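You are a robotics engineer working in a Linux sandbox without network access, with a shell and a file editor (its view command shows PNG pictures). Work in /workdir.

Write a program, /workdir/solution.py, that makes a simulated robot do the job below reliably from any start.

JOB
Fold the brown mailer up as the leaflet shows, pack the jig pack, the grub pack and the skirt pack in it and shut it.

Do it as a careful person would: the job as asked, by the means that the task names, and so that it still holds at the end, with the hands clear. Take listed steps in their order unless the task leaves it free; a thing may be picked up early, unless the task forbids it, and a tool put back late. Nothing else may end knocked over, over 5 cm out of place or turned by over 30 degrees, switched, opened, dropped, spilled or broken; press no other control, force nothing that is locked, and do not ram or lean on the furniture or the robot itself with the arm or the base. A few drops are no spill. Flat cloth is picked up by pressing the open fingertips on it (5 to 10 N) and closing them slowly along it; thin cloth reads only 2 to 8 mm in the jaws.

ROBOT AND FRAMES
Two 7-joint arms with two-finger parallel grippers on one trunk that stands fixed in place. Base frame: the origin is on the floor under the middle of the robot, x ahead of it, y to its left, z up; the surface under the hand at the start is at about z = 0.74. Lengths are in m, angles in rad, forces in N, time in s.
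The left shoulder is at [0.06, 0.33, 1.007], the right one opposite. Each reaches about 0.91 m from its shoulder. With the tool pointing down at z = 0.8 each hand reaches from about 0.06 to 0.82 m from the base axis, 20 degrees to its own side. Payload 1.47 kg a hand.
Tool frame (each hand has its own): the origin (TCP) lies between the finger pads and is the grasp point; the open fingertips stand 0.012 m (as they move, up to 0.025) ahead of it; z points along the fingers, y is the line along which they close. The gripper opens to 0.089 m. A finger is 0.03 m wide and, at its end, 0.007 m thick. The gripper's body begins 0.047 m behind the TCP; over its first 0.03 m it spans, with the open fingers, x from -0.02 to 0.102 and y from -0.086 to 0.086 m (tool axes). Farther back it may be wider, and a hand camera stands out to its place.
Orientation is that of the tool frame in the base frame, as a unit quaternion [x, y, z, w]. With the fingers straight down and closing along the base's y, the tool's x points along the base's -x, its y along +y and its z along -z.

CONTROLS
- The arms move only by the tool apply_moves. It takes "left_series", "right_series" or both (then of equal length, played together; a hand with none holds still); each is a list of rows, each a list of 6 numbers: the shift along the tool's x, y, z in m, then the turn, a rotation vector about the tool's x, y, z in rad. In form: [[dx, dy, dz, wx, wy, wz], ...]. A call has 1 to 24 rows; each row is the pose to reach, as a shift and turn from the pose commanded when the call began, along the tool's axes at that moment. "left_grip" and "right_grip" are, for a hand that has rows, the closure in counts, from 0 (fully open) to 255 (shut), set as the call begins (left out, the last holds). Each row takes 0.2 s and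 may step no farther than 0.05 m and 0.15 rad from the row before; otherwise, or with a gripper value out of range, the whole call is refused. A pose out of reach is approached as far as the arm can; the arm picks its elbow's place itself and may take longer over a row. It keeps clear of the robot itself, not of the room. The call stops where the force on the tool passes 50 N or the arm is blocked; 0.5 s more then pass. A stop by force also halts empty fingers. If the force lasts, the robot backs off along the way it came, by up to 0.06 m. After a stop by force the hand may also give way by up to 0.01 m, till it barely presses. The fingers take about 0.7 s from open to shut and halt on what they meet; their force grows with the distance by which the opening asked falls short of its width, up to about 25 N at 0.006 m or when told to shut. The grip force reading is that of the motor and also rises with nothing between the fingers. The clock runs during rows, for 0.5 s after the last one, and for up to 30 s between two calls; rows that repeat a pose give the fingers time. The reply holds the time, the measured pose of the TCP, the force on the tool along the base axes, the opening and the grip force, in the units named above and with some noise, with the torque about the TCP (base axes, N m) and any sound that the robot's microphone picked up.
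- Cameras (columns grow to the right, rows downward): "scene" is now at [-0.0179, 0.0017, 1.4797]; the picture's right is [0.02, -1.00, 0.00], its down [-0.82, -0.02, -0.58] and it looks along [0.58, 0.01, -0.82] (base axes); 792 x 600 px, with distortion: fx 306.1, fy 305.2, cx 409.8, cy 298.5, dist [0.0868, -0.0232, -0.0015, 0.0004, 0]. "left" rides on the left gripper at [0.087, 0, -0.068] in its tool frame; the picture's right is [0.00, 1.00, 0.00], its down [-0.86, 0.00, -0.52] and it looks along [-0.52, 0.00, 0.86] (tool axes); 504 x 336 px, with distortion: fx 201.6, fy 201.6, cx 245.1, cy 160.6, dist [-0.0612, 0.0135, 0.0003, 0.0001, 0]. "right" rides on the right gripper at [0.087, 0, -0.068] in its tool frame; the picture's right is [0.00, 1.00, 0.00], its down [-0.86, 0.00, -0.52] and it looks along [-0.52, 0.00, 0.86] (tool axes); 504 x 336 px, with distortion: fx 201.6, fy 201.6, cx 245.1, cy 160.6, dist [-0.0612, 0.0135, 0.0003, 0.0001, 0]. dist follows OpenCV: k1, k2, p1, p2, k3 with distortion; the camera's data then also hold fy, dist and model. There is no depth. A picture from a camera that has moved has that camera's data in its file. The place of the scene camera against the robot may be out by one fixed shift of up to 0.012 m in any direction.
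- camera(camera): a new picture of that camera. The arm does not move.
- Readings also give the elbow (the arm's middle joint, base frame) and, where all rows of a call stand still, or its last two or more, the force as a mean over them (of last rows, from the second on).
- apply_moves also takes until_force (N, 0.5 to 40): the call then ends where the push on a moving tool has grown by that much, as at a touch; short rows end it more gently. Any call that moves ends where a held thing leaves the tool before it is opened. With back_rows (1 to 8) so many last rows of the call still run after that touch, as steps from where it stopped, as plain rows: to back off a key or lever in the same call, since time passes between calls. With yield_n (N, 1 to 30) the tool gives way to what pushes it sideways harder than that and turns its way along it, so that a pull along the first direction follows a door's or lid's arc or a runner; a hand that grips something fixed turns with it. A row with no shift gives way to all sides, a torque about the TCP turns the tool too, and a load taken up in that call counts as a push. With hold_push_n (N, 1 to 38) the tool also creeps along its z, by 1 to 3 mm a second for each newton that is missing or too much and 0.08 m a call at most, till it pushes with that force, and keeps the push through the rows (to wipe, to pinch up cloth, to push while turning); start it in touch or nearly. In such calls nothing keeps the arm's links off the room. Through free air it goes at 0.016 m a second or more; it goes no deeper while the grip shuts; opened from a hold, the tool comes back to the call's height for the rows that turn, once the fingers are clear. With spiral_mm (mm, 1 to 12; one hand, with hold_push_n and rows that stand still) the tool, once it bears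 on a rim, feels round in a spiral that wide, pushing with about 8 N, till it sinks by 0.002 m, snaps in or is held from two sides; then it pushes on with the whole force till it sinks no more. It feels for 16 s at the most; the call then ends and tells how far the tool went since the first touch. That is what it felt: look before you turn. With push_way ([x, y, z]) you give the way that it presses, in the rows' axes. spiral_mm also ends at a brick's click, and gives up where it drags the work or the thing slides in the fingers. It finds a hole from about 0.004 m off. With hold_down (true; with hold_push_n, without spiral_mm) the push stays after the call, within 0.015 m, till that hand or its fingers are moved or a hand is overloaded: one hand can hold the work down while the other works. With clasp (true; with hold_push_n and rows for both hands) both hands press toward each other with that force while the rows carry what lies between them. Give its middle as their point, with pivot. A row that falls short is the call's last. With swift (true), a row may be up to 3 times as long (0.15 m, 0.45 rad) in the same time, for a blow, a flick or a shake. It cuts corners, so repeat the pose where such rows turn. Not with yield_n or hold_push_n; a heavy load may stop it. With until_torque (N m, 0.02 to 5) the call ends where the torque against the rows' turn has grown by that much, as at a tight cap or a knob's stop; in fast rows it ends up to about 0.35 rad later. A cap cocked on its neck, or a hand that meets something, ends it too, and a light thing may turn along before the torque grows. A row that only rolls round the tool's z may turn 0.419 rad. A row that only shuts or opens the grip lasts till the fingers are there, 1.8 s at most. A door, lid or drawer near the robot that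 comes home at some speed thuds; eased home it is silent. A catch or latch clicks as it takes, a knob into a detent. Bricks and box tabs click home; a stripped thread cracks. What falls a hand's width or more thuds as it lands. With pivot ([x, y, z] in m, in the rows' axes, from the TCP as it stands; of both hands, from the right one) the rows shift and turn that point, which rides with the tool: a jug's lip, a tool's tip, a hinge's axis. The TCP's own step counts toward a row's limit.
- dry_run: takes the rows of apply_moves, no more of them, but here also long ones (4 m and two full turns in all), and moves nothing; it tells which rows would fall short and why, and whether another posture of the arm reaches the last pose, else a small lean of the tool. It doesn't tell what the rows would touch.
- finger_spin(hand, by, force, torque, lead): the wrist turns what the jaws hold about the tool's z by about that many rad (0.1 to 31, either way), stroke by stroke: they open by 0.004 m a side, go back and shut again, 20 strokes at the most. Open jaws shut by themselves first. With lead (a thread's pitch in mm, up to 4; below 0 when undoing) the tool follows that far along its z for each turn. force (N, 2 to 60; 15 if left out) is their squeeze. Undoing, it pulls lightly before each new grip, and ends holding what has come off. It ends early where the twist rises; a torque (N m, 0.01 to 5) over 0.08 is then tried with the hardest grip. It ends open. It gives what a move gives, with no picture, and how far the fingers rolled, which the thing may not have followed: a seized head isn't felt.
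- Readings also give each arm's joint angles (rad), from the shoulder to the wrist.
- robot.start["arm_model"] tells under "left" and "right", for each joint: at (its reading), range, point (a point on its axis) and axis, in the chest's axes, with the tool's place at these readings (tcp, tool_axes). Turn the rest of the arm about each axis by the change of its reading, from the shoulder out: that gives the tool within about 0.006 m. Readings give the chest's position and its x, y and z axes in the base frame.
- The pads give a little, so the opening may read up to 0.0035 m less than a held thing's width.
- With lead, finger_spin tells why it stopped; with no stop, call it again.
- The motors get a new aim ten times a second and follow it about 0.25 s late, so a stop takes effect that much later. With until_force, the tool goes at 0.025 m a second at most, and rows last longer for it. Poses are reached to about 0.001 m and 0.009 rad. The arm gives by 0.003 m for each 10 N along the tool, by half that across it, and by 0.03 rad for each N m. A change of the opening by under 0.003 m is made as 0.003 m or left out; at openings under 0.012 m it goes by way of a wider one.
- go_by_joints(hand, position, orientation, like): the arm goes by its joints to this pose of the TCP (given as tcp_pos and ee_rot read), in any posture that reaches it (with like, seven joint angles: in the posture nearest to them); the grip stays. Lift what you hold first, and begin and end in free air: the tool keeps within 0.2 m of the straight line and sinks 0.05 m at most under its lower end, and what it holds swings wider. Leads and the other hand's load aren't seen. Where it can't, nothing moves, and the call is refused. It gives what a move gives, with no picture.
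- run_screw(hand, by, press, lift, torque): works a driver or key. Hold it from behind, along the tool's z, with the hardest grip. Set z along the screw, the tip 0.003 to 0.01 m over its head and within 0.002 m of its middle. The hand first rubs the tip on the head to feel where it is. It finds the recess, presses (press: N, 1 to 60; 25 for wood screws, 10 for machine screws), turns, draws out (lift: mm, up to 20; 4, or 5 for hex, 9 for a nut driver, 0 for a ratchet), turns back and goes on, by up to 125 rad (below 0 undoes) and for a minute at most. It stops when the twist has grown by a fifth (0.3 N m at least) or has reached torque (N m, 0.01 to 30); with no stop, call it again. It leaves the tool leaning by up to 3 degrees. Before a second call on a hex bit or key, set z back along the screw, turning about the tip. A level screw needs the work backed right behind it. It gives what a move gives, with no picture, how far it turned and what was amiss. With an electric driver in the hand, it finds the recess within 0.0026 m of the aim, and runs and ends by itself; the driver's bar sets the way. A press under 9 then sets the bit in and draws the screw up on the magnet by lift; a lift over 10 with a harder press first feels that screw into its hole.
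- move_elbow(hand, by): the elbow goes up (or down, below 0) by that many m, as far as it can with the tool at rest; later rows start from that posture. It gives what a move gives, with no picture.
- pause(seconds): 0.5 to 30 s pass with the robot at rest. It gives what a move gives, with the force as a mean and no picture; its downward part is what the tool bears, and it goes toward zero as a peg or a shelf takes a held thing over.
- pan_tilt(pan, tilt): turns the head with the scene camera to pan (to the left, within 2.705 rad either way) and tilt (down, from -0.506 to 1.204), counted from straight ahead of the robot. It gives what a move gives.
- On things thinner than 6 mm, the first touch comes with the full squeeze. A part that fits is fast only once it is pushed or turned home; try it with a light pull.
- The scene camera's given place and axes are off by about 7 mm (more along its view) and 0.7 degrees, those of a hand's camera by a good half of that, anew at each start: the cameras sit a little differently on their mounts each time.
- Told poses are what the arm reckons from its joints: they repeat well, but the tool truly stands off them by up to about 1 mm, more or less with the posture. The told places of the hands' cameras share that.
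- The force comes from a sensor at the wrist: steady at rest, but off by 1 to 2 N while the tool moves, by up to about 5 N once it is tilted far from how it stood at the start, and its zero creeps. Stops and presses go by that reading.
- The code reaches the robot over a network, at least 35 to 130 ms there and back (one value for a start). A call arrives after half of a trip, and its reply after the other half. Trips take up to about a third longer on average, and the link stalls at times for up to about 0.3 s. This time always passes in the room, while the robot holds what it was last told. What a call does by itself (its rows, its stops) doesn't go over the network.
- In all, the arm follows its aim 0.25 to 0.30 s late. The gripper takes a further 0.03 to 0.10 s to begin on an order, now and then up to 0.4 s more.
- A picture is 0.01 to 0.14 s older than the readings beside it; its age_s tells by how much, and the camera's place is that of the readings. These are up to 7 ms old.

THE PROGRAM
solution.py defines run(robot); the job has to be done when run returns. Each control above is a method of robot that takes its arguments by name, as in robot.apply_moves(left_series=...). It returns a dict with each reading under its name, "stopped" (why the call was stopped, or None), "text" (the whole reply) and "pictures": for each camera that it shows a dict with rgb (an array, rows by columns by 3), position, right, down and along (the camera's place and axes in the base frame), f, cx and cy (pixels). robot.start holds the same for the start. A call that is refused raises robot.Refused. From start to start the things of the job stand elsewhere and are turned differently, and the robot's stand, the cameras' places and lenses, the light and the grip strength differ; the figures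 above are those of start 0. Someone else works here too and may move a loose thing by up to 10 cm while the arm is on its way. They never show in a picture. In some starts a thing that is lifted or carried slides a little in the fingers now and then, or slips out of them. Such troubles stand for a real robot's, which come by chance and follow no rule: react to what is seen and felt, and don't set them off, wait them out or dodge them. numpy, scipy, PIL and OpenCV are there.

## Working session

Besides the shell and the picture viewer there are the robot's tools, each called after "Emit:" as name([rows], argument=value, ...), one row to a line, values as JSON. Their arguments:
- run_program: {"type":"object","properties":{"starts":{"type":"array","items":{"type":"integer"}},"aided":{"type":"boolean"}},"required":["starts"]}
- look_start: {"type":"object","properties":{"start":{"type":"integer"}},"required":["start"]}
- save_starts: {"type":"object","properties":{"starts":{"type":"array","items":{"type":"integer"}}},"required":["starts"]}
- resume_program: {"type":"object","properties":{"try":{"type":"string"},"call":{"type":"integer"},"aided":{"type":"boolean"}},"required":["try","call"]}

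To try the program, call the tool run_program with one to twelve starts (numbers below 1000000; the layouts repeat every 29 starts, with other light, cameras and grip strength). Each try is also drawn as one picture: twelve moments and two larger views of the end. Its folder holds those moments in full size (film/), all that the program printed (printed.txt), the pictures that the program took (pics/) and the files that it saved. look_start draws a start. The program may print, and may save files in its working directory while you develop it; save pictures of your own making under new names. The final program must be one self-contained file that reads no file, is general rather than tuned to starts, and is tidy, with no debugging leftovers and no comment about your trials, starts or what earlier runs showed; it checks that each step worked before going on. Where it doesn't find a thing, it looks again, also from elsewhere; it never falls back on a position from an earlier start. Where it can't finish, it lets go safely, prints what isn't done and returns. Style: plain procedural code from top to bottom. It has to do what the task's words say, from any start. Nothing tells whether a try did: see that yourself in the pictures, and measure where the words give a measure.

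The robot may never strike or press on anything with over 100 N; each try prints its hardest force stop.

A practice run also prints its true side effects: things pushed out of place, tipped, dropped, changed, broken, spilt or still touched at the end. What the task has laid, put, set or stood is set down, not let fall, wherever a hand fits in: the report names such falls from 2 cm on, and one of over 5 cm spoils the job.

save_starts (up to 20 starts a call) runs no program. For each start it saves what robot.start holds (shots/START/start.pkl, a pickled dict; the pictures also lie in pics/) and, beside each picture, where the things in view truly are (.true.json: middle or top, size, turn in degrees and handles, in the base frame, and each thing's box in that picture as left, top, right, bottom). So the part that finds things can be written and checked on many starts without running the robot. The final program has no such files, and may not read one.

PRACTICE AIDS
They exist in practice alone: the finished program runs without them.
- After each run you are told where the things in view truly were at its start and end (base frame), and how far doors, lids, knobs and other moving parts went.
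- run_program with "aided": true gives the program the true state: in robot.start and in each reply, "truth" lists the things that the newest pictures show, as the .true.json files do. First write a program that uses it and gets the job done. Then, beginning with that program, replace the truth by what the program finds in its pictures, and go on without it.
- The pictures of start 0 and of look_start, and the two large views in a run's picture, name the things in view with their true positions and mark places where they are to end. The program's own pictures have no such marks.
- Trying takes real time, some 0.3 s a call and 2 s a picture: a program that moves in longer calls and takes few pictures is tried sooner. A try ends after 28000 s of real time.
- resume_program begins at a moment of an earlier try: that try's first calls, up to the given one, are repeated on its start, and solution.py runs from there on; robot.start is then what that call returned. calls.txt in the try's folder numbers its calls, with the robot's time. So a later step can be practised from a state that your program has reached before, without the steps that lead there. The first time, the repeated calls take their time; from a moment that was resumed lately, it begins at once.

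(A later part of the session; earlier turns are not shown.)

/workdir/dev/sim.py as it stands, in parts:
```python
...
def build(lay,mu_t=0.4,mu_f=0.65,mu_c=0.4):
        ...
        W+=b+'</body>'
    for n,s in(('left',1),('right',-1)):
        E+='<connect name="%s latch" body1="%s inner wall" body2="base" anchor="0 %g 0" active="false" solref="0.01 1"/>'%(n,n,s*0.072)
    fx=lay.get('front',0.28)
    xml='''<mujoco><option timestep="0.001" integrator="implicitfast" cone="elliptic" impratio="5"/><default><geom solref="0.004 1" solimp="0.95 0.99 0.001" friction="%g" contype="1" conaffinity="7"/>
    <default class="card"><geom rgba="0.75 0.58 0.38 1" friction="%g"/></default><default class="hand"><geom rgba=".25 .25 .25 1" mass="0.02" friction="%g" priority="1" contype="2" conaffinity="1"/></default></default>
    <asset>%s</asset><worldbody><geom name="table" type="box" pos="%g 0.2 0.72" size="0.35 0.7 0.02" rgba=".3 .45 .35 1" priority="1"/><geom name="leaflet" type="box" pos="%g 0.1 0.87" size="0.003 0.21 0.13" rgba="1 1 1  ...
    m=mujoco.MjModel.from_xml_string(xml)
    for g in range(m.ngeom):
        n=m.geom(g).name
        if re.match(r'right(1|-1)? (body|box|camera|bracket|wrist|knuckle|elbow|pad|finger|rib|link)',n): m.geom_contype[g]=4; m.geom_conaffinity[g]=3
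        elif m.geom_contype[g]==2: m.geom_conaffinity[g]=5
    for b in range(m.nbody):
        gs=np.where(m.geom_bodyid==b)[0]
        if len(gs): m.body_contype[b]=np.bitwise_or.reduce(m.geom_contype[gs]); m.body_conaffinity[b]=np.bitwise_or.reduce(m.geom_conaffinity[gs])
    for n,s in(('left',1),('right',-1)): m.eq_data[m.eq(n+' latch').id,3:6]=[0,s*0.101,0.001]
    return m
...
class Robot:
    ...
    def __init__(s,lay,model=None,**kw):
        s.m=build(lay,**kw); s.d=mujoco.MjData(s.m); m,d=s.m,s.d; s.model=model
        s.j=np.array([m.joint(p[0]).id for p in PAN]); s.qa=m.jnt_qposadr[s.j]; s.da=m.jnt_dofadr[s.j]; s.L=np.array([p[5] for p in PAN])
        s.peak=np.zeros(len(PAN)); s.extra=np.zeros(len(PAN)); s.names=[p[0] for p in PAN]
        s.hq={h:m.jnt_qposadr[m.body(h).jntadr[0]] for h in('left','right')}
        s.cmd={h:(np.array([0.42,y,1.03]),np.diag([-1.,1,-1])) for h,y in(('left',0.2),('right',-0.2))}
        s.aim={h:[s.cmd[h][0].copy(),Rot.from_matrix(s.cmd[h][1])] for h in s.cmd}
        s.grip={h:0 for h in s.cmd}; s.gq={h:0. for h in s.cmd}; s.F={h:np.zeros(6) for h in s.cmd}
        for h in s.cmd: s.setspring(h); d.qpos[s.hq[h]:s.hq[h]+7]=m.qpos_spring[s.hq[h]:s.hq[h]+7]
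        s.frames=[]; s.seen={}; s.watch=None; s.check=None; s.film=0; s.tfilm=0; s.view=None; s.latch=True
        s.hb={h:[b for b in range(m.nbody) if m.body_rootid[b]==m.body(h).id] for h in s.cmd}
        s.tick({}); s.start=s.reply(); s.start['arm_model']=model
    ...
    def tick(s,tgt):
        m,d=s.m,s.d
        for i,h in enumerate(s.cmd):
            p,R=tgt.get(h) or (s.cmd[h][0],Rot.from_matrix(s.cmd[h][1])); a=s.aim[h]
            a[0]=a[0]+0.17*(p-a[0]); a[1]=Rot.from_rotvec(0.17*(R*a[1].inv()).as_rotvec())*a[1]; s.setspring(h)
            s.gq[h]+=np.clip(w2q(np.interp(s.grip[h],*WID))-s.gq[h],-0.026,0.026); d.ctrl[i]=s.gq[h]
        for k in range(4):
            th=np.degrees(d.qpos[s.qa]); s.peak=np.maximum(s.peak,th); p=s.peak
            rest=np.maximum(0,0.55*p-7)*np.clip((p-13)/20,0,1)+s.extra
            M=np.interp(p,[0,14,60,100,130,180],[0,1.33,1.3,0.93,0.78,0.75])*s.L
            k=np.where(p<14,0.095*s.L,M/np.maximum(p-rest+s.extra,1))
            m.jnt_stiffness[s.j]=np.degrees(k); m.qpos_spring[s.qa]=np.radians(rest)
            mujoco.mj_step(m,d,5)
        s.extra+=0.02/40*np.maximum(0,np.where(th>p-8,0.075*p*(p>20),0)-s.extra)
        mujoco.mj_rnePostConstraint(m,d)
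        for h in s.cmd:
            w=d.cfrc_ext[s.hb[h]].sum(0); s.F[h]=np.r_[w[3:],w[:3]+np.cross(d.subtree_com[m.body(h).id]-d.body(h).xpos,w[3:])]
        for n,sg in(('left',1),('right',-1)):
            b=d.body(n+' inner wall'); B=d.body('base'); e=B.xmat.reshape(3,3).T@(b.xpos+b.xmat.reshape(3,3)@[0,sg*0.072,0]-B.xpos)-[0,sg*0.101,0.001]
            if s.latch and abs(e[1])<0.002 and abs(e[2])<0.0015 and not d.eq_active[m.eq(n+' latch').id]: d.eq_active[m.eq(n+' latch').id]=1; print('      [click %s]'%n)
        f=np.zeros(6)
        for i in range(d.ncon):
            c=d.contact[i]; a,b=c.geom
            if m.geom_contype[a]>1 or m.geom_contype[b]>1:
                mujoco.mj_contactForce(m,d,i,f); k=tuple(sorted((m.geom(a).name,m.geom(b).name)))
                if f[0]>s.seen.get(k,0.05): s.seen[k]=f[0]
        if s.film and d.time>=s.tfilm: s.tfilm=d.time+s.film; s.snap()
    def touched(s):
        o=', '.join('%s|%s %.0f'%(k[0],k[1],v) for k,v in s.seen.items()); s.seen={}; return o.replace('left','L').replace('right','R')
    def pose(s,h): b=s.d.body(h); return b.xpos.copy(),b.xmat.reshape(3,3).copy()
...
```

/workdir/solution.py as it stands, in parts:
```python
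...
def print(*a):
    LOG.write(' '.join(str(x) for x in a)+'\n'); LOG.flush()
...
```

View /workdir/runs/024_start1/film.png

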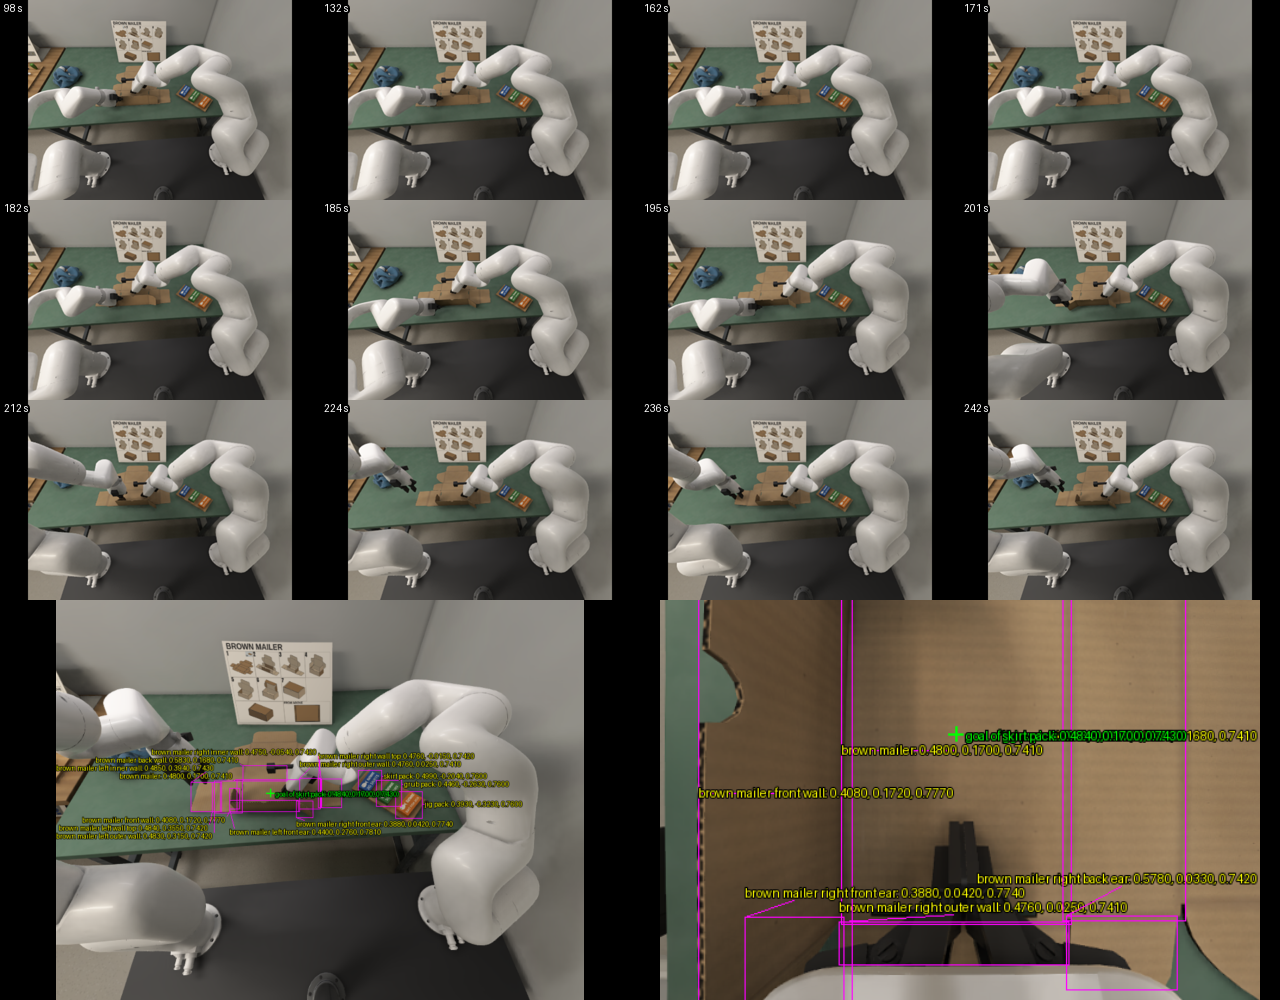

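```bash
cd /workdir; grep -l hold_down runs/*/solution.py; for r in 006 010 013; do echo == $r; grep -n "hold_down\|hold_push" runs/${r}_start1/solution.py | cut -c1-200; done; for r in $(grep -l "hold_down" runs/*/solution.py | tail -2); do d=$(dirname $r); echo $d; sed -n '/^def run/,$p' $r | head -40 | cut -c1-200; (cat $d/log.txt || cat $d/printed.txt) 2>/dev/null | cut -c1-220 | head -24; done
```

```text
runs/006_start1/solution.py
runs/008_start1/solution.py
runs/009_start1/solution.py
runs/010_start1/solution.py
== 006
61:        if r['stopped'] or any('out of reach' in k for k in r) or 'hold_push_n' in kw:
102:    r=play({'right':[S['cmd']['right']]*5},hold_push_n=15,hold_down=True); print(r['text'])
== 010
61:        if r['stopped'] or any('out of reach' in k for k in r) or 'hold_push_n' in kw:
104:    r=play({'right':[S['cmd']['right']]*8},hold_push_n=30,hold_down=True,push_way=[float(x) for x in Rh.T@[0,0,-1]]); print('hold',force('right'))
== 013
61:        if r['stopped'] or any('out of reach' in k for k in r) or 'hold_push_n' in kw:
runs/009_start1
def run(robot):
    init(robot)
    C=np.array([0.476,0.17,0.74])
    Rh=frame([0.2,0.5,-0.85],[0.4,1,0])
    Rl=frame([0,0,-1],[0,1,0])
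    jump('left',[0.32,0.24,0.92],Rl)
    jump('right',[0.48,0.05,0.92],Rh)
    tipgo('right',C+[0.02,-0.05,0.02],Rh,grip=255)
    r=tipgo('right',C+[0.02,-0.05,0.0],Rh,step=0.003,until_force=3)
    r=play({'right':[S['cmd']['right']]*8},hold_push_n=15,hold_down=True,push_way=[float(x) for x in Rh.T@[0,0,-1]]); print('hold',force('right'))
    v=0.06
    tipgo('left',C+[-0.14-0.012,v,0.02],Rl,grip=255)
    tipgo('left',C+[-0.14-0.012,v,0.0005],Rl,step=0.005)
    p0=C+[-0.1475,v,0.0005]
    robot.camera(camera='left');robot.camera(camera='scene')
    L=0.0735
    def E(th):
        th=np.radians(th); return np.array([-L*np.cos(th)-0.0015*np.sin(th),0,L*np.sin(th)-0.0015*np.cos(th)])
    for k in range(12):
        p0=p0+[0.0007,0,0]; tipgo('left',p0,rest=3); print(p0-C,force('left'))
        if force('left')[0]<-3: break
    for th in (3,6,10,15,20,30,40,50):
        tipgo('left',p0+E(th)-E(0),step=0.003,rest=2); print(th,S['last'].get('left_mean force'),tr().get('front wall'))
    H=C+[-0.0665,v,0.0015]
    def back():
        p=S['cmd']['left'][0].copy()
        go('left',p+[0,0,0]); 
        tipgo('left',H+[-0.085,0,0.05],step=0.01,rest=3); a=tr().get('front wall'); robot.pause(seconds=3); S['last']=robot.pause(seconds=3); print('   free',a,tr().get('front wall'),force('left'))
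    for th in (60,75,90,105,120,135):
        t=np.radians(th)
        if th<=90: p=H+E(th)+[-0.007,0,-0.008]
        else: p=H+0.06*np.array([-np.cos(t),0,np.sin(t)])+[-0.0075,0,0]
        tipgo('left',p,step=0.008,rest=3); print(th,S['last'].get('left_mean force'),tr().get('front wall'))
        if th>=75: back()
    robot.camera(camera='left');robot.camera(camera='scene')
jump left [ 0.3332 -0.6517  0.      2.7489  0.0001  1.0444  1.9039] 0.0 [0.342, -0.653, -0.009, 2.749, -0.005, 1.044, 1.909] [-0.0004 -0.0004 -0.0003]
jump right [ 0.7096  0.1319  0.      2.2016  0.7191  0.3855 -1.0966] 0.0001 [0.679, 0.134, 0.031, 2.201, 0.714, 0.384, -1.087] [-0.0001  0.0002 -0.0004]
   STOP stopped in row 6 (right hand): the force on the tool changed by as much as was asked; the commanded 
hold [-3.4 -3.  13.9]
[-0.1468  0.06    0.0005] [ 0.1  0.4 -0.3]
[-0.1461  0.06    0.0005] [ 0.2  0.2 -0.1]
[-0.1454  0.06    0.0005] [ 0.   0.  -0.4]
[-0.1447  0.06    0.0005] [-1.4  0.9 -0.4]
[-0.144   0.06    0.0005] [-2.5  1.4 -0.3]
[-0.1433  0.06    0.0005] [-2.5  1.3 -0.3]
[-0.1426  0.06    0.0005] [-3.1  1.6  0.3]
3 [-0.8, 0.56, -0.42] 0.9
6 [0.18, 0.48, -0.26] 0.9
10 [-0.36, 0.17, -0.35] 0.9
15 [0.05, 0.38, -0.2] 0.9
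20 [-0.09, 0.41, -0.09] 0.9
30 [-0.36, 0.44, -0.16] 0.8
40 [0.03, 0.28, -0.21] 0.8
50 [-0.2, 0.24, 0.04] 0.8
60 [0.35, 0.23, -0.02] 0.8
75 [-0.15, 0.23, -0.27] 0.8
   free 0.8 0.8 [ 0.   0.3 -0.1]
90 [-0.12, 0.42, -0.1] 0.8
   free 0.8 0.8 [-0.1  0.3  0. ]
runs/010_start1
def run(robot):
    init(robot)
    C=np.array([0.476,0.17,0.74])
    Rh=frame([0.0,0.55,-0.85],[0,1,0])
    Rl=frame([0,-0.0,-1],[0,1,0])
    jump('left',[0.32,0.24,0.92],Rl)
    jump('right',[0.5,0.1,0.92],Rh)
    v=0.04
    tipgo('right',C+[0.04,v,0.03],Rh,grip=255)
    r=tipgo('right',C+[0.04,v,0.0],Rh,step=0.003,until_force=4)
    r=play({'right':[S['cmd']['right']]*8},hold_push_n=30,hold_down=True,push_way=[float(x) for x in Rh.T@[0,0,-1]]); print('hold',force('right'))
    L=0.0735
    def E(th):
        th=np.radians(th); return np.array([-L*np.cos(th)-0.0015*np.sin(th),0,L*np.sin(th)-0.0015*np.cos(th)])
    for F in (5,8,12,16):
        tipgo('left',C+[-0.14-0.012,v,0.02],Rl,grip=255)
        tipgo('left',C+[-0.14-0.012,v,0.0003],Rl,step=0.005)
        p0=C+[-0.1465,v,0.0003]
        for k in range(14):
            p0=p0+[0.0007,0,0]; tipgo('left',p0,rest=2)
            if mf('left')[0]<-F: break
        print(F,p0-C,mf('left'),tr().get('pose'))
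        for th in (1,2,3,5,8):
            tipgo('left',p0+E(th)-E(0),step=0.003,rest=2); print('  ',th,mf('left'),tr().get('front wall'))
        if tr()['front wall']>6: break
    for th in (15,20,30,40,50):
        tipgo('left',p0+E(th)-E(0),step=0.003,rest=2); print(th,mf('left'),tr().get('front wall'))
    H=C+[-0.0665,v,0.0015]
    def back():
        tipgo('left',H+[-0.085,0,0.05],step=0.01,rest=3); a=tr().get('front wall'); S['last']=robot.pause(seconds=6); print('   free',a,tr().get('front wall'),force('left'))
    for th in (60,75,90,105,120):
        t=np.radians(th)
        if th<=90: p=H+E(th)+[-0.007,0,-0.008]
        else: p=H+0.06*np.array([-np.cos(t),0,np.sin(t)])+[-0.0075,0,0]
        tipgo('left',p,step=0.008,rest=3); print(th,mf('left'),tr().get('front wall'))
        if th>=75: back()
    robot.camera(camera='left');robot.camera(camera='scene')
jump left [ 0.3332 -0.6517  0.      2.7489  0.0001  1.0444  1.9039] 0.0 [0.342, -0.653, -0.009, 2.749, -0.005, 1.044, 1.909] [-0.0004 -0.0004 -0.0003]
jump right [ 0.6673  0.3301  0.      1.8905  0.7425  0.6833 -1.4357] 0.0 [0.682, 0.333, -0.017, 1.885, 0.745, 0.693, -1.433] [0.0004 0.     0.0004]
   STOP stopped in row 10 (right hand): the force on the tool changed by as much as was asked; the commanded
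   NOTE stops so far : 1, the hardest at 50 N
   STOP stopped in row 6 (right hand): the force on the tool passed its limit at 50 N (the readings are from
hold [-0.8 -0.7  2.6]
   NOTE stops so far : 1, the hardest at 50 N
   NOTE stops so far : 1, the hardest at 50 N
   NOTE stops so far : 1, the hardest at 50 N
   NOTE stops so far : 1, the hardest at 50 N
   NOTE stops so far : 1, the hardest at 50 N
   NOTE stops so far : 1, the hardest at 50 N
   NOTE stops so far : 1, the hardest at 50 N
   NOTE stops so far : 1, the hardest at 50 N
   NOTE stops so far : 1, the hardest at 50 N
   NOTE stops so far : 1, the hardest at 50 N
   NOTE stops so far : 1, the hardest at 50 N
   NOTE stops so far : 1, the hardest at 50 N
   NOTE stops so far : 1, the hardest at 50 N
   NOTE stops so far : 1, the hardest at 50 N
   NOTE stops so far : 1, the hardest at 50 N
   NOTE stops so far : 1, the hardest at 50 N
5 [-0.1367  0.04    0.0003] [-2.89 -0.47  4.49] ([0.484, 0.173, 0.741], -90.0, 0)
   NOTE stops so far : 1, the hardest at 50 N
```

```bash
cd /workdir; sed -n '/^def run/,$p' runs/017_start1/solution.py | cut -c1-200; head -40 runs/017_start1/log.txt | cut -c1-240
```

```text
def run(robot):
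    init(robot); t0=time.time()
    C=np.array([0.476,0.17,0.74])
    Rh=frame([0.0,0.5,-0.85],[0,1,0])
    Rl=frame([0,-0.0,-1],[0,1,0])
    jump('left',[0.32,0.24,0.92],Rl)
    jump('right',[0.5,0.1,0.92],Rh)
    v=0.04
    tipgo('right',C+[0.04,v-0.02,0.02],Rh,grip=255)
    r=tipgo('right',C+[0.04,v-0.02,0.0],Rh,step=0.003,until_force=4)
    press3('right',22); print('hold',force('right'),tr()['pose'])
    L=0.0735
    def E(th):
        th=np.radians(th); return np.array([-L*np.cos(th)-0.0015*np.sin(th),0,L*np.sin(th)-0.0015*np.cos(th)])
    for name,Rl,g in (('xface',frame([0,0,-1],[-1,0,0]),255),('pad',frame([0.08,0,-1],[0,1,0]),100)):
        if g==255: o=-TIP*Rl[:,2]+[-0.015,0,0]
        else: o=-0.0225*Rl[:,2]+Rl[:,1]*0.027*np.sign(Rl[0,1])+[0,0,0.0005]
        def tg(p,**kw):
            go('left',p+o,Rl,**kw); return meas('left')[0]-o
        C=np.r_[tr()['pose'][0][:2],0.74]
        tg(C+[-0.148,v,0.03],grip=g,rest=2)
        m=tg(C+[-0.148,v,0.004]); f0=mf('left')
        m=tg(C+[-0.148,v,-0.001],step=0.003,rest=2); print(name,m-C,mf('left'),f0,S['last']['left_width'])
        p0=C+[-0.134,v,-0.001]
        m=tg(p0,step=0.004,rest=2); print(m-C,mf('left'),mf('right'),tr().get('pose'))
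        for th in (2,3,5,8):
            m=tg(p0+E(th)-E(0),step=0.003,rest=1); print('  ',th,m-C,mf('left'),tr().get('front wall'))
        p0=p0+E(th)-E(0)
        for k in range(9):
            if tr().get('front wall')<2: break
            p0=p0-[0.0007,0,0]; m=tg(p0,rest=2); print('   ease',m-C,mf('left'),tr().get('front wall'))
        tg(C+[-0.15,v,0.03])
    print('real',time.time()-t0,S['last']['time_s'])
jump left [ 0.3332 -0.6517  0.      2.7489  0.0001  1.0444  1.9039] 0.0 [0.328, -0.654, 0.003, 2.751, 0.003, 1.045, 1.899] [-0.0004  0.0001  0.0002]
jump right [ 0.6732  0.3359  0.      1.872   0.6657  0.6972 -1.3662] 0.0 [0.635, 0.337, 0.044, 1.873, 0.651, 0.689, -1.36] [-0.0001  0.0003 -0.0005]
   STOP stopped in row 6 (right hand): the force on the tool changed by as much as was asked; the commanded 
REC right [0.672, 0.789, 0.133, 1.614, 0.686, 0.466, -1.4] [0.0, 0.0, 0.0, 0.0, 0.0, 0.0] [0.0, -0.1, 0.2] [0.01, -0.04, -0.01]
REC right [0.67, 0.792, 0.136, 1.611, 0.688, 0.464, -1.403] [0.0006, 0.00074, 0.0047, 0.00174, -0.00173, 0.00099] [-1.91, -1.87, 6.64] [-0.1, 0.03, 0.0]
REC right [0.665, 0.792, 0.141, 1.614, 0.691, 0.457, -1.41] [0.00136, 0.00139, 0.0096, 0.00447, -0.00446, 0.00024] [-2.87, -2.44, 12.65] [-0.11, 0.05, -0.02]
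REC right [0.661, 0.791, 0.148, 1.618, 0.695, 0.45, -1.419] [0.00241, 0.00226, 0.0145, 0.00894, -0.00892, 0.00049] [-3.47, -3.39, 18.63] [-0.16, 0.08, -0.01]
REC right [0.658, 0.789, 0.154, 1.625, 0.7, 0.438, -1.428] [0.0036, 0.00352, 0.01675, 0.01341, -0.01338, 0.00073] [-1.69, -1.78, 20.13] [-0.12, -0.01, 0.0]
REC right [0.654, 0.789, 0.157, 1.627, 0.703, 0.435, -1.431] [0.00428, 0.00423, 0.01799, 0.01515, -0.01438, -0.00101] [-1.51, -0.51, 20.76] [-0.09, 0.0, 0.0]
REC right [0.654, 0.789, 0.159, 1.63, 0.705, 0.429, -1.433] [0.00488, 0.00434, 0.01872, 0.01613, -0.0161, -2e-05] [-0.84, -0.46, 21.62] [-0.06, -0.03, 0.0]
hold [-0.8 -0.5 21.5] ([0.477, 0.171, 0.741], -90.0, 0)
xface [-0.1482  0.0398  0.0002] [-0.43  0.21  0.45] [-0.2  0.3  0.1] 0.0
   STOP stopped in row 3 (left hand): the force on the tool passed its limit at 50 N (the readings are from 
[-0.1445  0.0402  0.0002] [0.  0.4 0.1] [-0.2 -0.2  1.5] ([0.477, 0.171, 0.741], -90.0, 0)
   2 [-0.1348  0.0403  0.0013] [-1.7  0.3  0. ] 0.0
   3 [-0.134   0.0401  0.0024] [-1.   0.  -0.1] 0.3
   5 [-0.134   0.0399  0.0049] [ 0.2  0.1 -0.3] 0.3
   8 [-0.1339  0.0402  0.0092] [ 0.   0.6 -0.1] 0.3
pad [-0.1483  0.0404 -0.0004] [0.27 0.3  0.16] [ 0.4  0.  -0.1] 0.0536
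[-0.1345  0.0401 -0.0008] [-3.88  0.94  4.84] [ 0.75 -0.05  2.79] ([0.486, 0.171, 0.741], -90.0, 0)
   2 [-0.1342  0.0402  0.0013] [0.  0.4 0.1] 0.1
   3 [-0.1344  0.04    0.0024] [0.1 0.2 0. ] 0.1
   5 [-0.1343  0.0406  0.005 ] [ 0.1  0.  -0.1] 0.1
   8 [-0.1342  0.0406  0.0093] [-0.1  0.  -0.4] 0.1
real 131.96508717536926 45.4
```

```bash
cd /workdir; for r in 018 019 020; do echo == $r; sed -n '/^def run/,$p' runs/${r}_start1/solution.py | cut -c1-200; grep -v REC runs/${r}_start1/log.txt | cut -c1-170 | head -30; done
```

```text
== 018
def run(robot):
    init(robot); t0=time.time()
    print(robot.start.keys())
    robot.camera(camera='scene'); S['last']=robot.pause(seconds=0.5)
    v=0.04
    L=0.0735
    def E(th):
        th=np.radians(th); return np.array([-L*np.cos(th)-0.0015*np.sin(th),0,L*np.sin(th)-0.0015*np.cos(th)])
    for name,Rl,g in (('pad',frame([0.10,0,-1],[0,1,0]),100),('back',frame([0,0,-1],[0,1,0]),255)):
        if g==255: o=-TIP*Rl[:,2]+[-0.006,0,0]
        else: o=-0.022*Rl[:,2]+Rl[:,1]*0.027*np.sign(Rl[0,1])+[0,0,0.0005]
        def tg(p,**kw):
            go('left',p+o,Rl,**kw); return meas('left')[0]-o
        C=np.r_[tr()['pose'][0][:2],0.74]
        tg(C+[-0.143,v,0.02],grip=g,rest=1)
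        m=tg(C+[-0.143,v,-0.002],step=0.006,rest=2); print(name,m-C,mf('left'),S['last']['left_width'])
        z=m[2]-0.74+0.0002
        tg(C+[-0.143,v,z])
        for u in (-0.140,-0.138,-0.136,-0.134,-0.132):
            p0=C+[u,v,z]
            m=tg(p0,step=0.002,rest=1); print(m-C,mf('left'),mf('right'),tr().get('pose'))
            if mf('left')[0]<(-9 if g==255 else -5): break
        for th in (2,5,8):
            m=tg(p0+E(th)-E(0),step=0.003,rest=1); print('  ',th,m-C,mf('left'),tr().get('front wall'))
        if g==255: break
        p0=p0+E(th)-E(0)
        for k in range(9):
            if tr().get('front wall')<2: break
            p0=p0-[0.0007,0,0]; m=tg(p0,rest=2); print('   ease',m-C,mf('left'),tr().get('front wall'))
        tg(C+[-0.15,v,0.02])
    for th in (12,16,20,30,40,50):
        m=tg(p0+E(th)-E(0),step=0.004,rest=2); print('  ',th,m-C,mf('left'),tr().get('front wall'))
        if tr().get('front wall')<5: return
    C=np.r_[tr()['pose'][0][:2],0.74]
    H=C+[-0.0665,v,0.0015]
    def back():
        tipgo('left',H+[-0.085,0,0.035],step=0.02,rest=1); a=tr().get('front wall'); S['last']=robot.pause(seconds=2); print('   free',a,tr().get('front wall'),mf('left'))
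    for th in (70,90,110,130):
        t=np.radians(th)
        if th<=90: p=H+E(th)+[-0.007,0,-0.008]
        else: p=H+0.06*np.array([-np.cos(t),0,np.sin(t)])+[-0.0075,0,0]
        tipgo('left',p,step=0.015,rest=3); print(th,tip('left')-C,mf('left'),tr().get('front wall'))
        if th>=90: back()
    robot.camera(camera='left');robot.camera(camera='scene')
    print('real',time.time()-t0,S['last']['time_s'])
dict_keys(['stopped', 'text', 'time_s', 'left_tcp_pos', 'left_ee_rot', 'left_ft_force', 'left_mean force', 'left_ft_torque', 'left_width', 'left_grasp_force', 'left_joint
pad [-0.143   0.0399  0.    ] [-1.57  0.01  4.36] 0.0544
[-0.1395  0.0404  0.0003] [-0.3  0.4 -0.2] [-0.7 -0.5 21.7] ([0.477, 0.171, 0.741], -90.0, 0)
[-0.139   0.0403  0.0002] [-2.7  0.8  0.5] [-0.7 -0.3 21.6] ([0.477, 0.171, 0.741], -90.0, 0)
[-0.1388  0.0403 -0.0001] [-4.7  0.9  2. ] [-0.6 -0.4 21.6] ([0.477, 0.171, 0.741], -90.0, 0)
[-0.1381  0.04   -0.0003] [-7.8  1.   4.4] [-0.3 -0.3 21.4] ([0.477, 0.171, 0.741], -90.0, 0)
   2 [-0.1382  0.0403  0.0004] [-7.2  0.3 -0.8] 0.6
   5 [-0.1377  0.0407  0.0053] [-6.  -0.3 -0.6] 4.2
   8 [-0.1374  0.0408  0.008 ] [-6.7 -0.3 -1.7] 6.4
   ease [-0.1375  0.0408  0.008 ] [-5.87 -0.4  -1.58] 6.4
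   ease [-0.1374  0.041   0.009 ] [-4.6  -0.26 -1.61] 7.0
   ease [-0.1374  0.041   0.009 ] [-4.5  -0.29 -1.68] 7.0
   ease [-0.1364  0.0403  0.0111] [-0.56  0.22 -0.08] 0.1
back [-0.1426  0.0403  0.    ] [-1.35  0.58  5.31] 0.0
[-0.1399  0.0409  0.0004] [ 0.   0.4 -0.4] [ 0.   0.2 21.2] ([0.477, 0.171, 0.741], -90.0, 0)
[-0.1388  0.0405  0.0004] [-2.7  0.3  0.7] [ 0.2  0.2 21.2] ([0.477, 0.171, 0.741], -90.0, 0)
[-0.1361  0.04    0.0023] [-2.8  0.2  5.5] [ 0.1  0.3 21.2] ([0.477, 0.171, 0.741], -90.0, 0)
[-0.1348  0.0397  0.0026] [-4.1  0.7  6.7] [ 0.2  0.4 21.2] ([0.477, 0.171, 0.741], -90.0, 0)
[-0.1323  0.0401  0.0028] [-4.4 -0.4  7.5] [ 0.3  0.4 21.1] ([0.477, 0.171, 0.741], -90.0, 0)
   2 [-0.1313  0.0398  0.003 ] [0.2 0.1 0.4] -0.0
   5 [-0.132   0.0399  0.0067] [0.1 0.  0. ] -0.0
   8 [-0.1314  0.0404  0.0105] [-0.2  0.1  0. ] -0.0
   12 [-0.1308  0.0403  0.0156] [ 0.04 -0.04  0.24] -0.0
== 019
def run(robot):
    init(robot); t0=time.time()
    robot.camera(camera='scene'); S['last']=robot.pause(seconds=0.5)
    v=0.04
    L=0.0735
    def E(th):
        th=np.radians(th); return np.array([-L*np.cos(th)-0.0015*np.sin(th),0,L*np.sin(th)-0.0015*np.cos(th)])
    Rl=frame([0.10,0,-1],[0,1,0]); g=100
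    o=-0.022*Rl[:,2]+Rl[:,1]*0.027*np.sign(Rl[0,1])+[0,0,0.0005]
    def tg(p,**kw):
        go('left',p+o,Rl,**kw); return meas('left')[0]-o
    C=np.r_[tr()['pose'][0][:2],0.74]
    tg(C+[-0.143,v,0.02],grip=g,rest=1)
    m=tg(C+[-0.143,v,-0.002],step=0.006,rest=2); print(m-C,mf('left'),S['last']['left_width'])
    z=m[2]-0.74+0.0002
    tg(C+[-0.143,v,z])
    for u in (-0.139,-0.136,-0.134,-0.133,-0.132,-0.131):
        p0=C+[u,v,z]
        m=tg(p0,step=0.002,rest=1); print(m-C,mf('left'),mf('right'),tr().get('pose'))
        if mf('left')[0]<-8.5: break
    ex=np.zeros(3)
    for th in (4,8,12,16,20,25,30,40,50,60):
        m=tg(p0+E(th)-E(0)+ex,step=0.003,rest=2); a=tr().get('front wall'); f=mf('left')
        e=E(a); M=-(e[0]*-f[2]-e[2]*-f[0])
        print('  ',th,m-C,f,a,'M',round(M,3),tr().get('pose'))
        if th>10 and a<3: return
        ex[0]+=np.clip((9+f[0])/2500,-0.001,0.002) if th<30 else 0
    C=np.r_[tr()['pose'][0][:2],0.74]
    H=C+[-0.0665,v,0.0015]
    def back(th):
        t=np.radians(th)
        for d in (10,20,30,40,60):
            t=np.radians(th-d)
            m=tg(H+0.06*np.array([-np.cos(t),0,np.sin(t)])+[-0.0015,0,0],step=0.015,rest=2); print('      back',th-d,mf('left'),tr().get('front wall'))
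            if tr().get('front wall')>th-d+6: break
        a=tr().get('front wall'); S['last']=robot.pause(seconds=3); print('   free',a,tr().get('front wall'),mf('left'))
    for th in (70,80,90,100,110,120,130):
        t=np.radians(th)
        p=H+0.06*np.array([-np.cos(t),0,np.sin(t)])+[-0.0015,0,0]
        m=tg(p,step=0.015,rest=3); print(th,m-H,mf('left'),tr().get('front wall'))
        if th in (90,110,130): back(th)
    robot.camera(camera='left');robot.camera(camera='scene')
    print('real',time.time()-t0,S['last']['time_s'])
[-0.1428  0.0405 -0.0001] [-1.16  2.16  5.56] 0.0544
[-0.1395  0.0406  0.0003] [-1.4  0.9 -0.2] [-0.6 -0.4 21.6] ([0.477, 0.171, 0.741], -90.0, 0)
[-0.1385  0.0406  0.0002] [-5.5  1.3  2.6] [-0.6 -0.3 21.4] ([0.477, 0.171, 0.741], -90.0, 0)
[-0.138   0.0407 -0.0002] [-8.4  1.4  4.6] [-0.2 -0.2 21.3] ([0.477, 0.171, 0.741], -90.0, 0)
[-0.1378  0.0407 -0.0003] [-9.1  1.6  5.4] [-0.2 -0.1 21.3] ([0.477, 0.171, 0.741], -90.0, 0)
   4 [-0.1377  0.0409  0.0032] [-8.06  0.8  -0.78] 2.6 M 0.072 ([0.477, 0.171, 0.741], -90.0, 0)
   8 [-0.1365  0.0412  0.0078] [-7.99  0.42 -1.05] 6.2 M 0.128 ([0.478, 0.172, 0.741], -90.0, 0)
   12 [-0.1358  0.0414  0.0126] [-7.62  2.18 -1.59] 10.1 M 0.202 ([0.478, 0.172, 0.741], -90.0, 0)
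   16 [-0.1344  0.0412  0.0171] [-8.31  1.98 -1.96] 13.5 M 0.271 ([0.478, 0.171, 0.742], -90.0, 0)
   20 [-0.1326  0.0416  0.0225] [-7.71  1.86 -1.89] 17.8 M 0.295 ([0.478, 0.172, 0.742], -90.0, 0)
   25 [-0.13    0.0413  0.0284] [-8.95  2.32 -0.75] 22.9 M 0.295 ([0.478, 0.172, 0.741], -90.0, 0)
   30 [-0.1269  0.0414  0.0346] [-7.94  1.89 -0.69] 28.4 M 0.312 ([0.479, 0.172, 0.741], -90.0, 0)
   40 [-0.119   0.0413  0.0459] [-7.93  2.07  1.36] 39.1 M 0.28 ([0.479, 0.171, 0.741], -90.0, 0)
   50 [-0.1083  0.0412  0.0568] [-6.83  1.64  1.94] 51.0 M 0.292 ([0.479, 0.171, 0.741], -90.0, 0)
   60 [-0.0952  0.0404  0.0645] [-0.86  0.35  0.57] 25.3 M -0.012 ([0.479, 0.171, 0.741], -90.0, 0)
70 [-0.0221  0.0005  0.0563] [0.15 0.21 0.02] 25.3
80 [-0.0121  0.0004  0.0589] [ 0.22 -0.04 -0.24] 25.3
90 [-0.0017  0.0004  0.0597] [-1.04  0.42 -0.58] 25.3
      back 80 [-0.19 -0.02 -0.41] 25.3
      back 70 [-0.08  0.18  0.09] 25.3
      back 60 [-0.24  0.01 -0.36] 25.3
      back 50 [-0.39  0.06 -0.18] 25.3
      back 30 [-0.18 -0.11 -0.47] 25.3
   free 25.3 25.3 [-0.23 -0.1  -0.32]
100 [0.004  0.0001 0.0551] [-10.    -0.36  -2.45] 25.3
110 [ 0.0116 -0.0003  0.0539] [-18.    -1.03   2.48] 25.3
      back 100 [-8.5  -1.95 -3.14] 25.3
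      back 90 [-1.04  0.53  0.33] 25.3
      back 80 [-0.1   0.11 -0.19] 25.3
      back 70 [-0.48  0.1   0.02] 25.3
== 020
def run(robot):
    init(robot); t0=time.time()
    robot.camera(camera='scene'); S['last']=robot.pause(seconds=0.5)
    print(tr(),tip('left'),tip('right'))
    v=0.05
    Rl=frame([0,0,-1],[0,1,0])
    C=np.r_[tr()['pose'][0][:2],0.74]
    H=C+[-0.0665,v,0.0015]
    go('left',meas('left')[0]+[-0.03,0,0.02])
    tipgo('left',H+[-0.085,0,0.06],Rl,grip=255)
    tipgo('left',H+[-0.085,0,0.015],Rl)
    def pos(th,r=0.055):
        t=np.radians(th)
        if th>90: return H+r*np.array([-np.cos(t),0,np.sin(t)])+[-0.0075,0,0]
        return H+np.array([-0.0735*np.cos(t)-0.0075,0,0.0735*np.sin(t)-0.012])
    def to(th,tag=''):
        tipgo('left',pos(th),step=0.015,rest=2); a=tr().get('front wall'); f=mf('left'); t=np.radians(a)
        q=tip('left')-H+[0.006,0,0]
        if th<=90: q=0.0735*np.array([-np.cos(t),0,np.sin(t)])
        print(tag,th,q,f,a,'M',round(q[0]*f[2]-q[2]*f[0],3),tr().get('pose')); return a
    def back(th):
        for d in (8,16,24,32,40,50,60):
            if to(th-d,'      back')>th-d+5: break
        a=tr().get('front wall'); S['last']=robot.pause(seconds=3); print('   free',a,tr().get('front wall'),mf('left'))
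    for th in (35,50,60,70,80,90,100,110,120,130,140):
        to(th)
        if th in (70,90,120,140): back(th)
    S['last']=robot.pause(seconds=10); print(tr())
    print('real',time.time()-t0,S['last']['time_s'])
{'pose': ([0.479, 0.171, 0.741], -90.0, 0), 'back wall': 0.0, 'front wall': 25.3, 'left front ear': 0.0, 'left back ear': 0.0, 'left outer wall': 0.0, 'right back ear': 0
   STOP stopped in row 4 (right hand): the force on the tool passed its limit at 50 N (the readings are from
 35 [-0.0633  0.      0.0373] [-11.14  -0.23   5.21] 30.5 M 0.086 ([0.48, 0.171, 0.741], -91.0, 0)
 50 [-0.066   0.      0.0323] [0.04 0.24 0.28] 26.1 M -0.02 ([0.481, 0.172, 0.741], -91.0, 0)
 60 [-0.066   0.      0.0323] [0.07 0.11 0.05] 26.1 M -0.006 ([0.481, 0.172, 0.741], -91.0, 0)
 70 [-0.066   0.      0.0323] [-0.07  0.2   0.03] 26.1 M 0.0 ([0.481, 0.172, 0.741], -91.0, 0)
      back 62 [-0.066   0.      0.0323] [-0.33  0.26 -0.21] 26.1 M 0.025 ([0.481, 0.172, 0.741], -91.0, 0)
      back 54 [-0.066   0.      0.0323] [ 0.15  0.18 -0.2 ] 26.1 M 0.008 ([0.481, 0.172, 0.741], -91.0, 0)
      back 46 [-0.066   0.      0.0323] [-0.21  0.21 -0.07] 26.1 M 0.011 ([0.481, 0.172, 0.741], -91.0, 0)
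      back 38 [-0.066   0.      0.0323] [0.04 0.19 0.01] 26.1 M -0.002 ([0.481, 0.172, 0.741], -91.0, 0)
      back 30 [-0.0696  0.      0.0237] [0.   0.25 0.17] 18.8 M -0.012 ([0.481, 0.172, 0.741], -91.0, 0)
      back 20 [-0.0709  0.      0.0194] [-0.19  0.25  0.52] 15.3 M -0.033 ([0.481, 0.172, 0.741], -91.0, 0)
      back 10 [-0.0731  0.      0.0074] [0.73 0.16 1.16] 5.8 M -0.09 ([0.481, 0.172, 0.741], -91.0, 0)
   free 5.8 5.8 [0.61 0.15 1.14]
 80 [-0.0677  0.      0.0287] [0.18 0.39 0.23] 23.0 M -0.021 ([0.502, 0.17, 0.741], -93.0, 0)
 90 [-0.0677  0.      0.0287] [-0.04  0.25 -0.3 ] 23.0 M 0.021 ([0.502, 0.17, 0.741], -93.0, 0)
      back 82 [-0.0677  0.      0.0287] [-0.24  0.05  0.1 ] 23.0 M 0.0 ([0.502, 0.17, 0.741], -93.0, 0)
      back 74 [-0.0677  0.      0.0287] [-0.21  0.17  0.22] 23.0 M -0.009 ([0.502, 0.17, 0.741], -93.0, 0)
      back 66 [-0.0677  0.      0.0287] [-0.17  0.62  0.2 ] 23.0 M -0.009 ([0.502, 0.17, 0.741], -93.0, 0)
      back 58 [-0.0677  0.      0.0287] [-0.19  0.26 -0.17] 23.0 M 0.017 ([0.502, 0.17, 0.741], -93.0, 0)
      back 50 [-0.0677  0.      0.0287] [-0.01  0.25  0.  ] 23.0 M 0.0 ([0.502, 0.17, 0.741], -93.0, 0)
      back 40 [-0.0677  0.      0.0287] [ 0.09 -0.06 -0.12] 23.0 M 0.006 ([0.502, 0.17, 0.741], -93.0, 0)
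      back 30 [-0.0677  0.      0.0287] [0.   0.39 0.27] 23.0 M -0.018 ([0.502, 0.17, 0.741], -93.0, 0)
   free 23.0 23.0 [0.12 0.42 0.44]
 100 [0.008  0.0001 0.0534] [0.3  0.55 0.05] 23.0 M -0.016 ([0.502, 0.17, 0.741], -93.0, 0)
 110 [ 0.0169 -0.0009  0.0515] [0.23 0.28 0.26] 23.0 M -0.007 ([0.502, 0.17, 0.741], -93.0, 0)
 120 [ 0.0264 -0.0006  0.0473] [0.04 0.35 0.23] 23.0 M 0.004 ([0.502, 0.17, 0.741], -93.0, 0)
      back 112 [ 0.0187 -0.0008  0.0509] [-0.17  0.37 -0.04] 23.0 M 0.008 ([0.502, 0.17, 0.741], -93.0, 0)
      back 104 [ 0.0117 -0.0003  0.053 ] [-0.16  0.23  0.21] 23.0 M 0.011 ([0.502, 0.17, 0.741], -93.0, 0)
      back 96 [ 0.0043 -0.0006  0.0543] [-0.02  0.42 -0.06] 23.0 M 0.001 ([0.502, 0.17, 0.741], -93.0, 0)
```

```bash
cd /workdir; python - <<'E'
import re
s=open('dev/sim.py').read()
s=s.replace("s.extra+=0.02/40*","s.extra+=0.02/3*").replace("0.075*p*(p>20)","0.057*p*(p>20)")
# near-miss reporting for everything but the fingers
s=s.replace("    for b in range(m.nbody):\n        gs=","""    for g in range(m.ngeom):
        if re.search(r' (body|box|camera|bracket|wrist|knuckle|elbow|link)$',m.geom(g).name): m.geom_margin[g]=m.geom_gap[g]=0.008
    for b in range(m.nbody):
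        gs=""")
s=s.replace("                if f[0]>s.seen.get(k,0.05): s.seen[k]=f[0]\n","                val=f[0] if f[0]>0.05 else -max(c.dist,1e-5)\n                if val>s.seen.get(k,-1): s.seen[k]=val\n")
s=s.replace("""o=', '.join('%s|%s %.0f'%(k[0],k[1],v) for k,v in s.seen.items());""","""o=', '.join(('%s|%s %.0fN'%(k[0],k[1],v) if v>0 else '%s|%s ~%.0fmm'%(k[0],k[1],-v*1000)) for k,v in s.seen.items() if not re.search(r'\\d (pad|finger)',' '.join(k)) or v>(s.loud if any(re.search('base|table',x) for x in k) else 0.05));""")
s=s.replace("s.frames=[]; s.seen={};","s.loud=25; s.frames=[]; s.seen={};")
open('dev/sim.py','w').write(s)
E
python - <<'E'
import mujoco; print(mujoco.__version__)
m=mujoco.MjModel.from_xml_string('<mujoco><worldbody><geom type="plane" size="1 1 1"/><body pos="0 0 0.105"><freejoint/><geom size="0.1" margin="0" gap="0.008"/></body><body pos="1 0 0.105"><freejoint/><geom size="0.1" margin="0.008" gap="0.008"/></body></worldbody></mujoco>')
d=mujoco.MjData(m); mujoco.mj_forward(m,d); print([(c.geom,c.dist,c.efc_address,c.includemargin) for c in d.contact])
E
cat runs/021_start1/solution.py | sed -n '/^def run/,$p' | cut -c1-200 | head -30; head -12 runs/021_start1/log.txt | cut -c1-200
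```

```text
3.10.0
[(array([0, 1], dtype=int32), 0.0049999999999999906, -1, 0.0), (array([0, 2], dtype=int32), 0.0049999999999999906, 0, 0.008)]
def run(robot):
    init(robot); t0=time.time()
    robot.camera(camera='scene'); S['last']=robot.pause(seconds=0.5)
    S['cmd']['left']=(meas('left')[0]+[0.003,0,-0.001],meas('left')[1])
    print(tr(),tip('left'),tip('right'),mf('left'))
    v=0.04
    Rl=frame([0.10,0,-1],[0,1,0])
    C=np.r_[tr()['pose'][0][:2],0.74]
    H=C+[-0.0665,v,0.0015]
    def off(w): return -0.023*Rl[:,2]+Rl[:,1]*w/2*np.sign(Rl[0,1])
    def pos(th,r=0.058):
        t=np.radians(th)
        if th>=85: return H+r*np.array([-np.cos(t),0,np.sin(t)])+[-0.0015,0,0]
        return H+np.array([-0.0735*np.cos(t)-0.0015,0,0.0735*np.sin(t)-0.012])
    W=[0.0544]
    def to(th,tag='',g=None):
        go('left',pos(th)+off(W[0]),Rl,step=0.006,rest=2,grip=g); a=tr().get('front wall'); f=mf('left'); t=np.radians(a)
        q=meas('left')[0]-off(W[0])-H
        if a<=85: q=0.0735*np.array([-np.cos(t),0,np.sin(t)])
        print(tag,th,q,f,a,'M',round(q[0]*f[2]-q[2]*f[0],3),tr().get('pose'),mf('right')); return a
    def back(th):
        for d in (6,12,20,28,36,44,52,60,70):
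            if to(th-d,'      back')>th-d+5 or abs(mf('left')[0])<0.4: break
        a=tr().get('front wall'); S['last']=robot.pause(seconds=3); print('   free',a,tr().get('front wall'),mf('left'))
    go('left',meas('left')[0]+[0.003,0,-0.001]+[0.009,0,0.009],step=0.004,rest=1); print(tr().get('front wall'),mf('left'))
    to(56); to(62); to(68)
    W[0]=0.0257; to(68,g=180)
    for th in (75,90,100,110,120,130,140):
        if to(th)<th-25: break
        if th in (90,120,140): back(th)
{'pose': ([0.479, 0.171, 0.741], -90.0, 0), 'front wall': 39.3, 'back wall': 0.0, 'left front ear': 0.0, 'left back ear': 0.0, 'left outer wall': 0.0, 'right back ear': 0.0, 'right outer wall': 0.0, '
50.4 [-7.6  2.   3.2]
 56 [-0.0484  0.      0.0553] [-10.49   4.21   7.31] 48.8 M 0.226 ([0.479, 0.171, 0.741], -90.0, 0) [ 2.3   1.25 20.16]
 62 [-0.0417  0.      0.0605] [-11.74   5.85  10.32] 55.4 M 0.28 ([0.479, 0.171, 0.741], -90.0, 0) [ 2.53  1.31 20.03]
 68 [-0.0328  0.      0.0658] [-9.74  6.12 11.62] 63.5 M 0.26 ([0.479, 0.171, 0.741], -90.0, 0) [ 2.5   1.28 20.08]
 68 [-0.0318  0.      0.0663] [-12.18   8.49  20.78] 64.4 M 0.147 ([0.479, 0.171, 0.741], -90.0, 0) [ 2.75  1.37 19.88]
 75 [-0.0222  0.      0.0701] [-10.68   8.09  21.31] 72.4 M 0.275 ([0.479, 0.171, 0.741], -90.0, 0) [ 2.71  1.27 19.95]
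 90 [ 0.0006 -0.0007  0.0644] [-1.9  -0.11  4.2 ] 98.4 M 0.125 ([0.479, 0.171, 0.741], -90.0, 0) [ 2.21  0.94 20.43]
      back 84 [-0.0064 -0.0008  0.0665] [-2.26  0.35  4.71] 91.8 M 0.12 ([0.479, 0.171, 0.741], -90.0, 0) [ 2.2   0.93 20.47]
   free 91.8 91.7 [-2.15  0.47  4.92]
 100 [ 0.0115 -0.0012  0.0644] [-1.5   0.16  6.34] 97.1 M 0.17 ([0.479, 0.171, 0.741], -90.0, 0) [ 2.28  0.97 20.47]
 110 [ 0.0214 -0.0013  0.0615] [-1.1   0.23  6.15] 105.8 M 0.199 ([0.479, 0.171, 0.741], -90.0, 0) [ 2.25  0.95 20.49]
```

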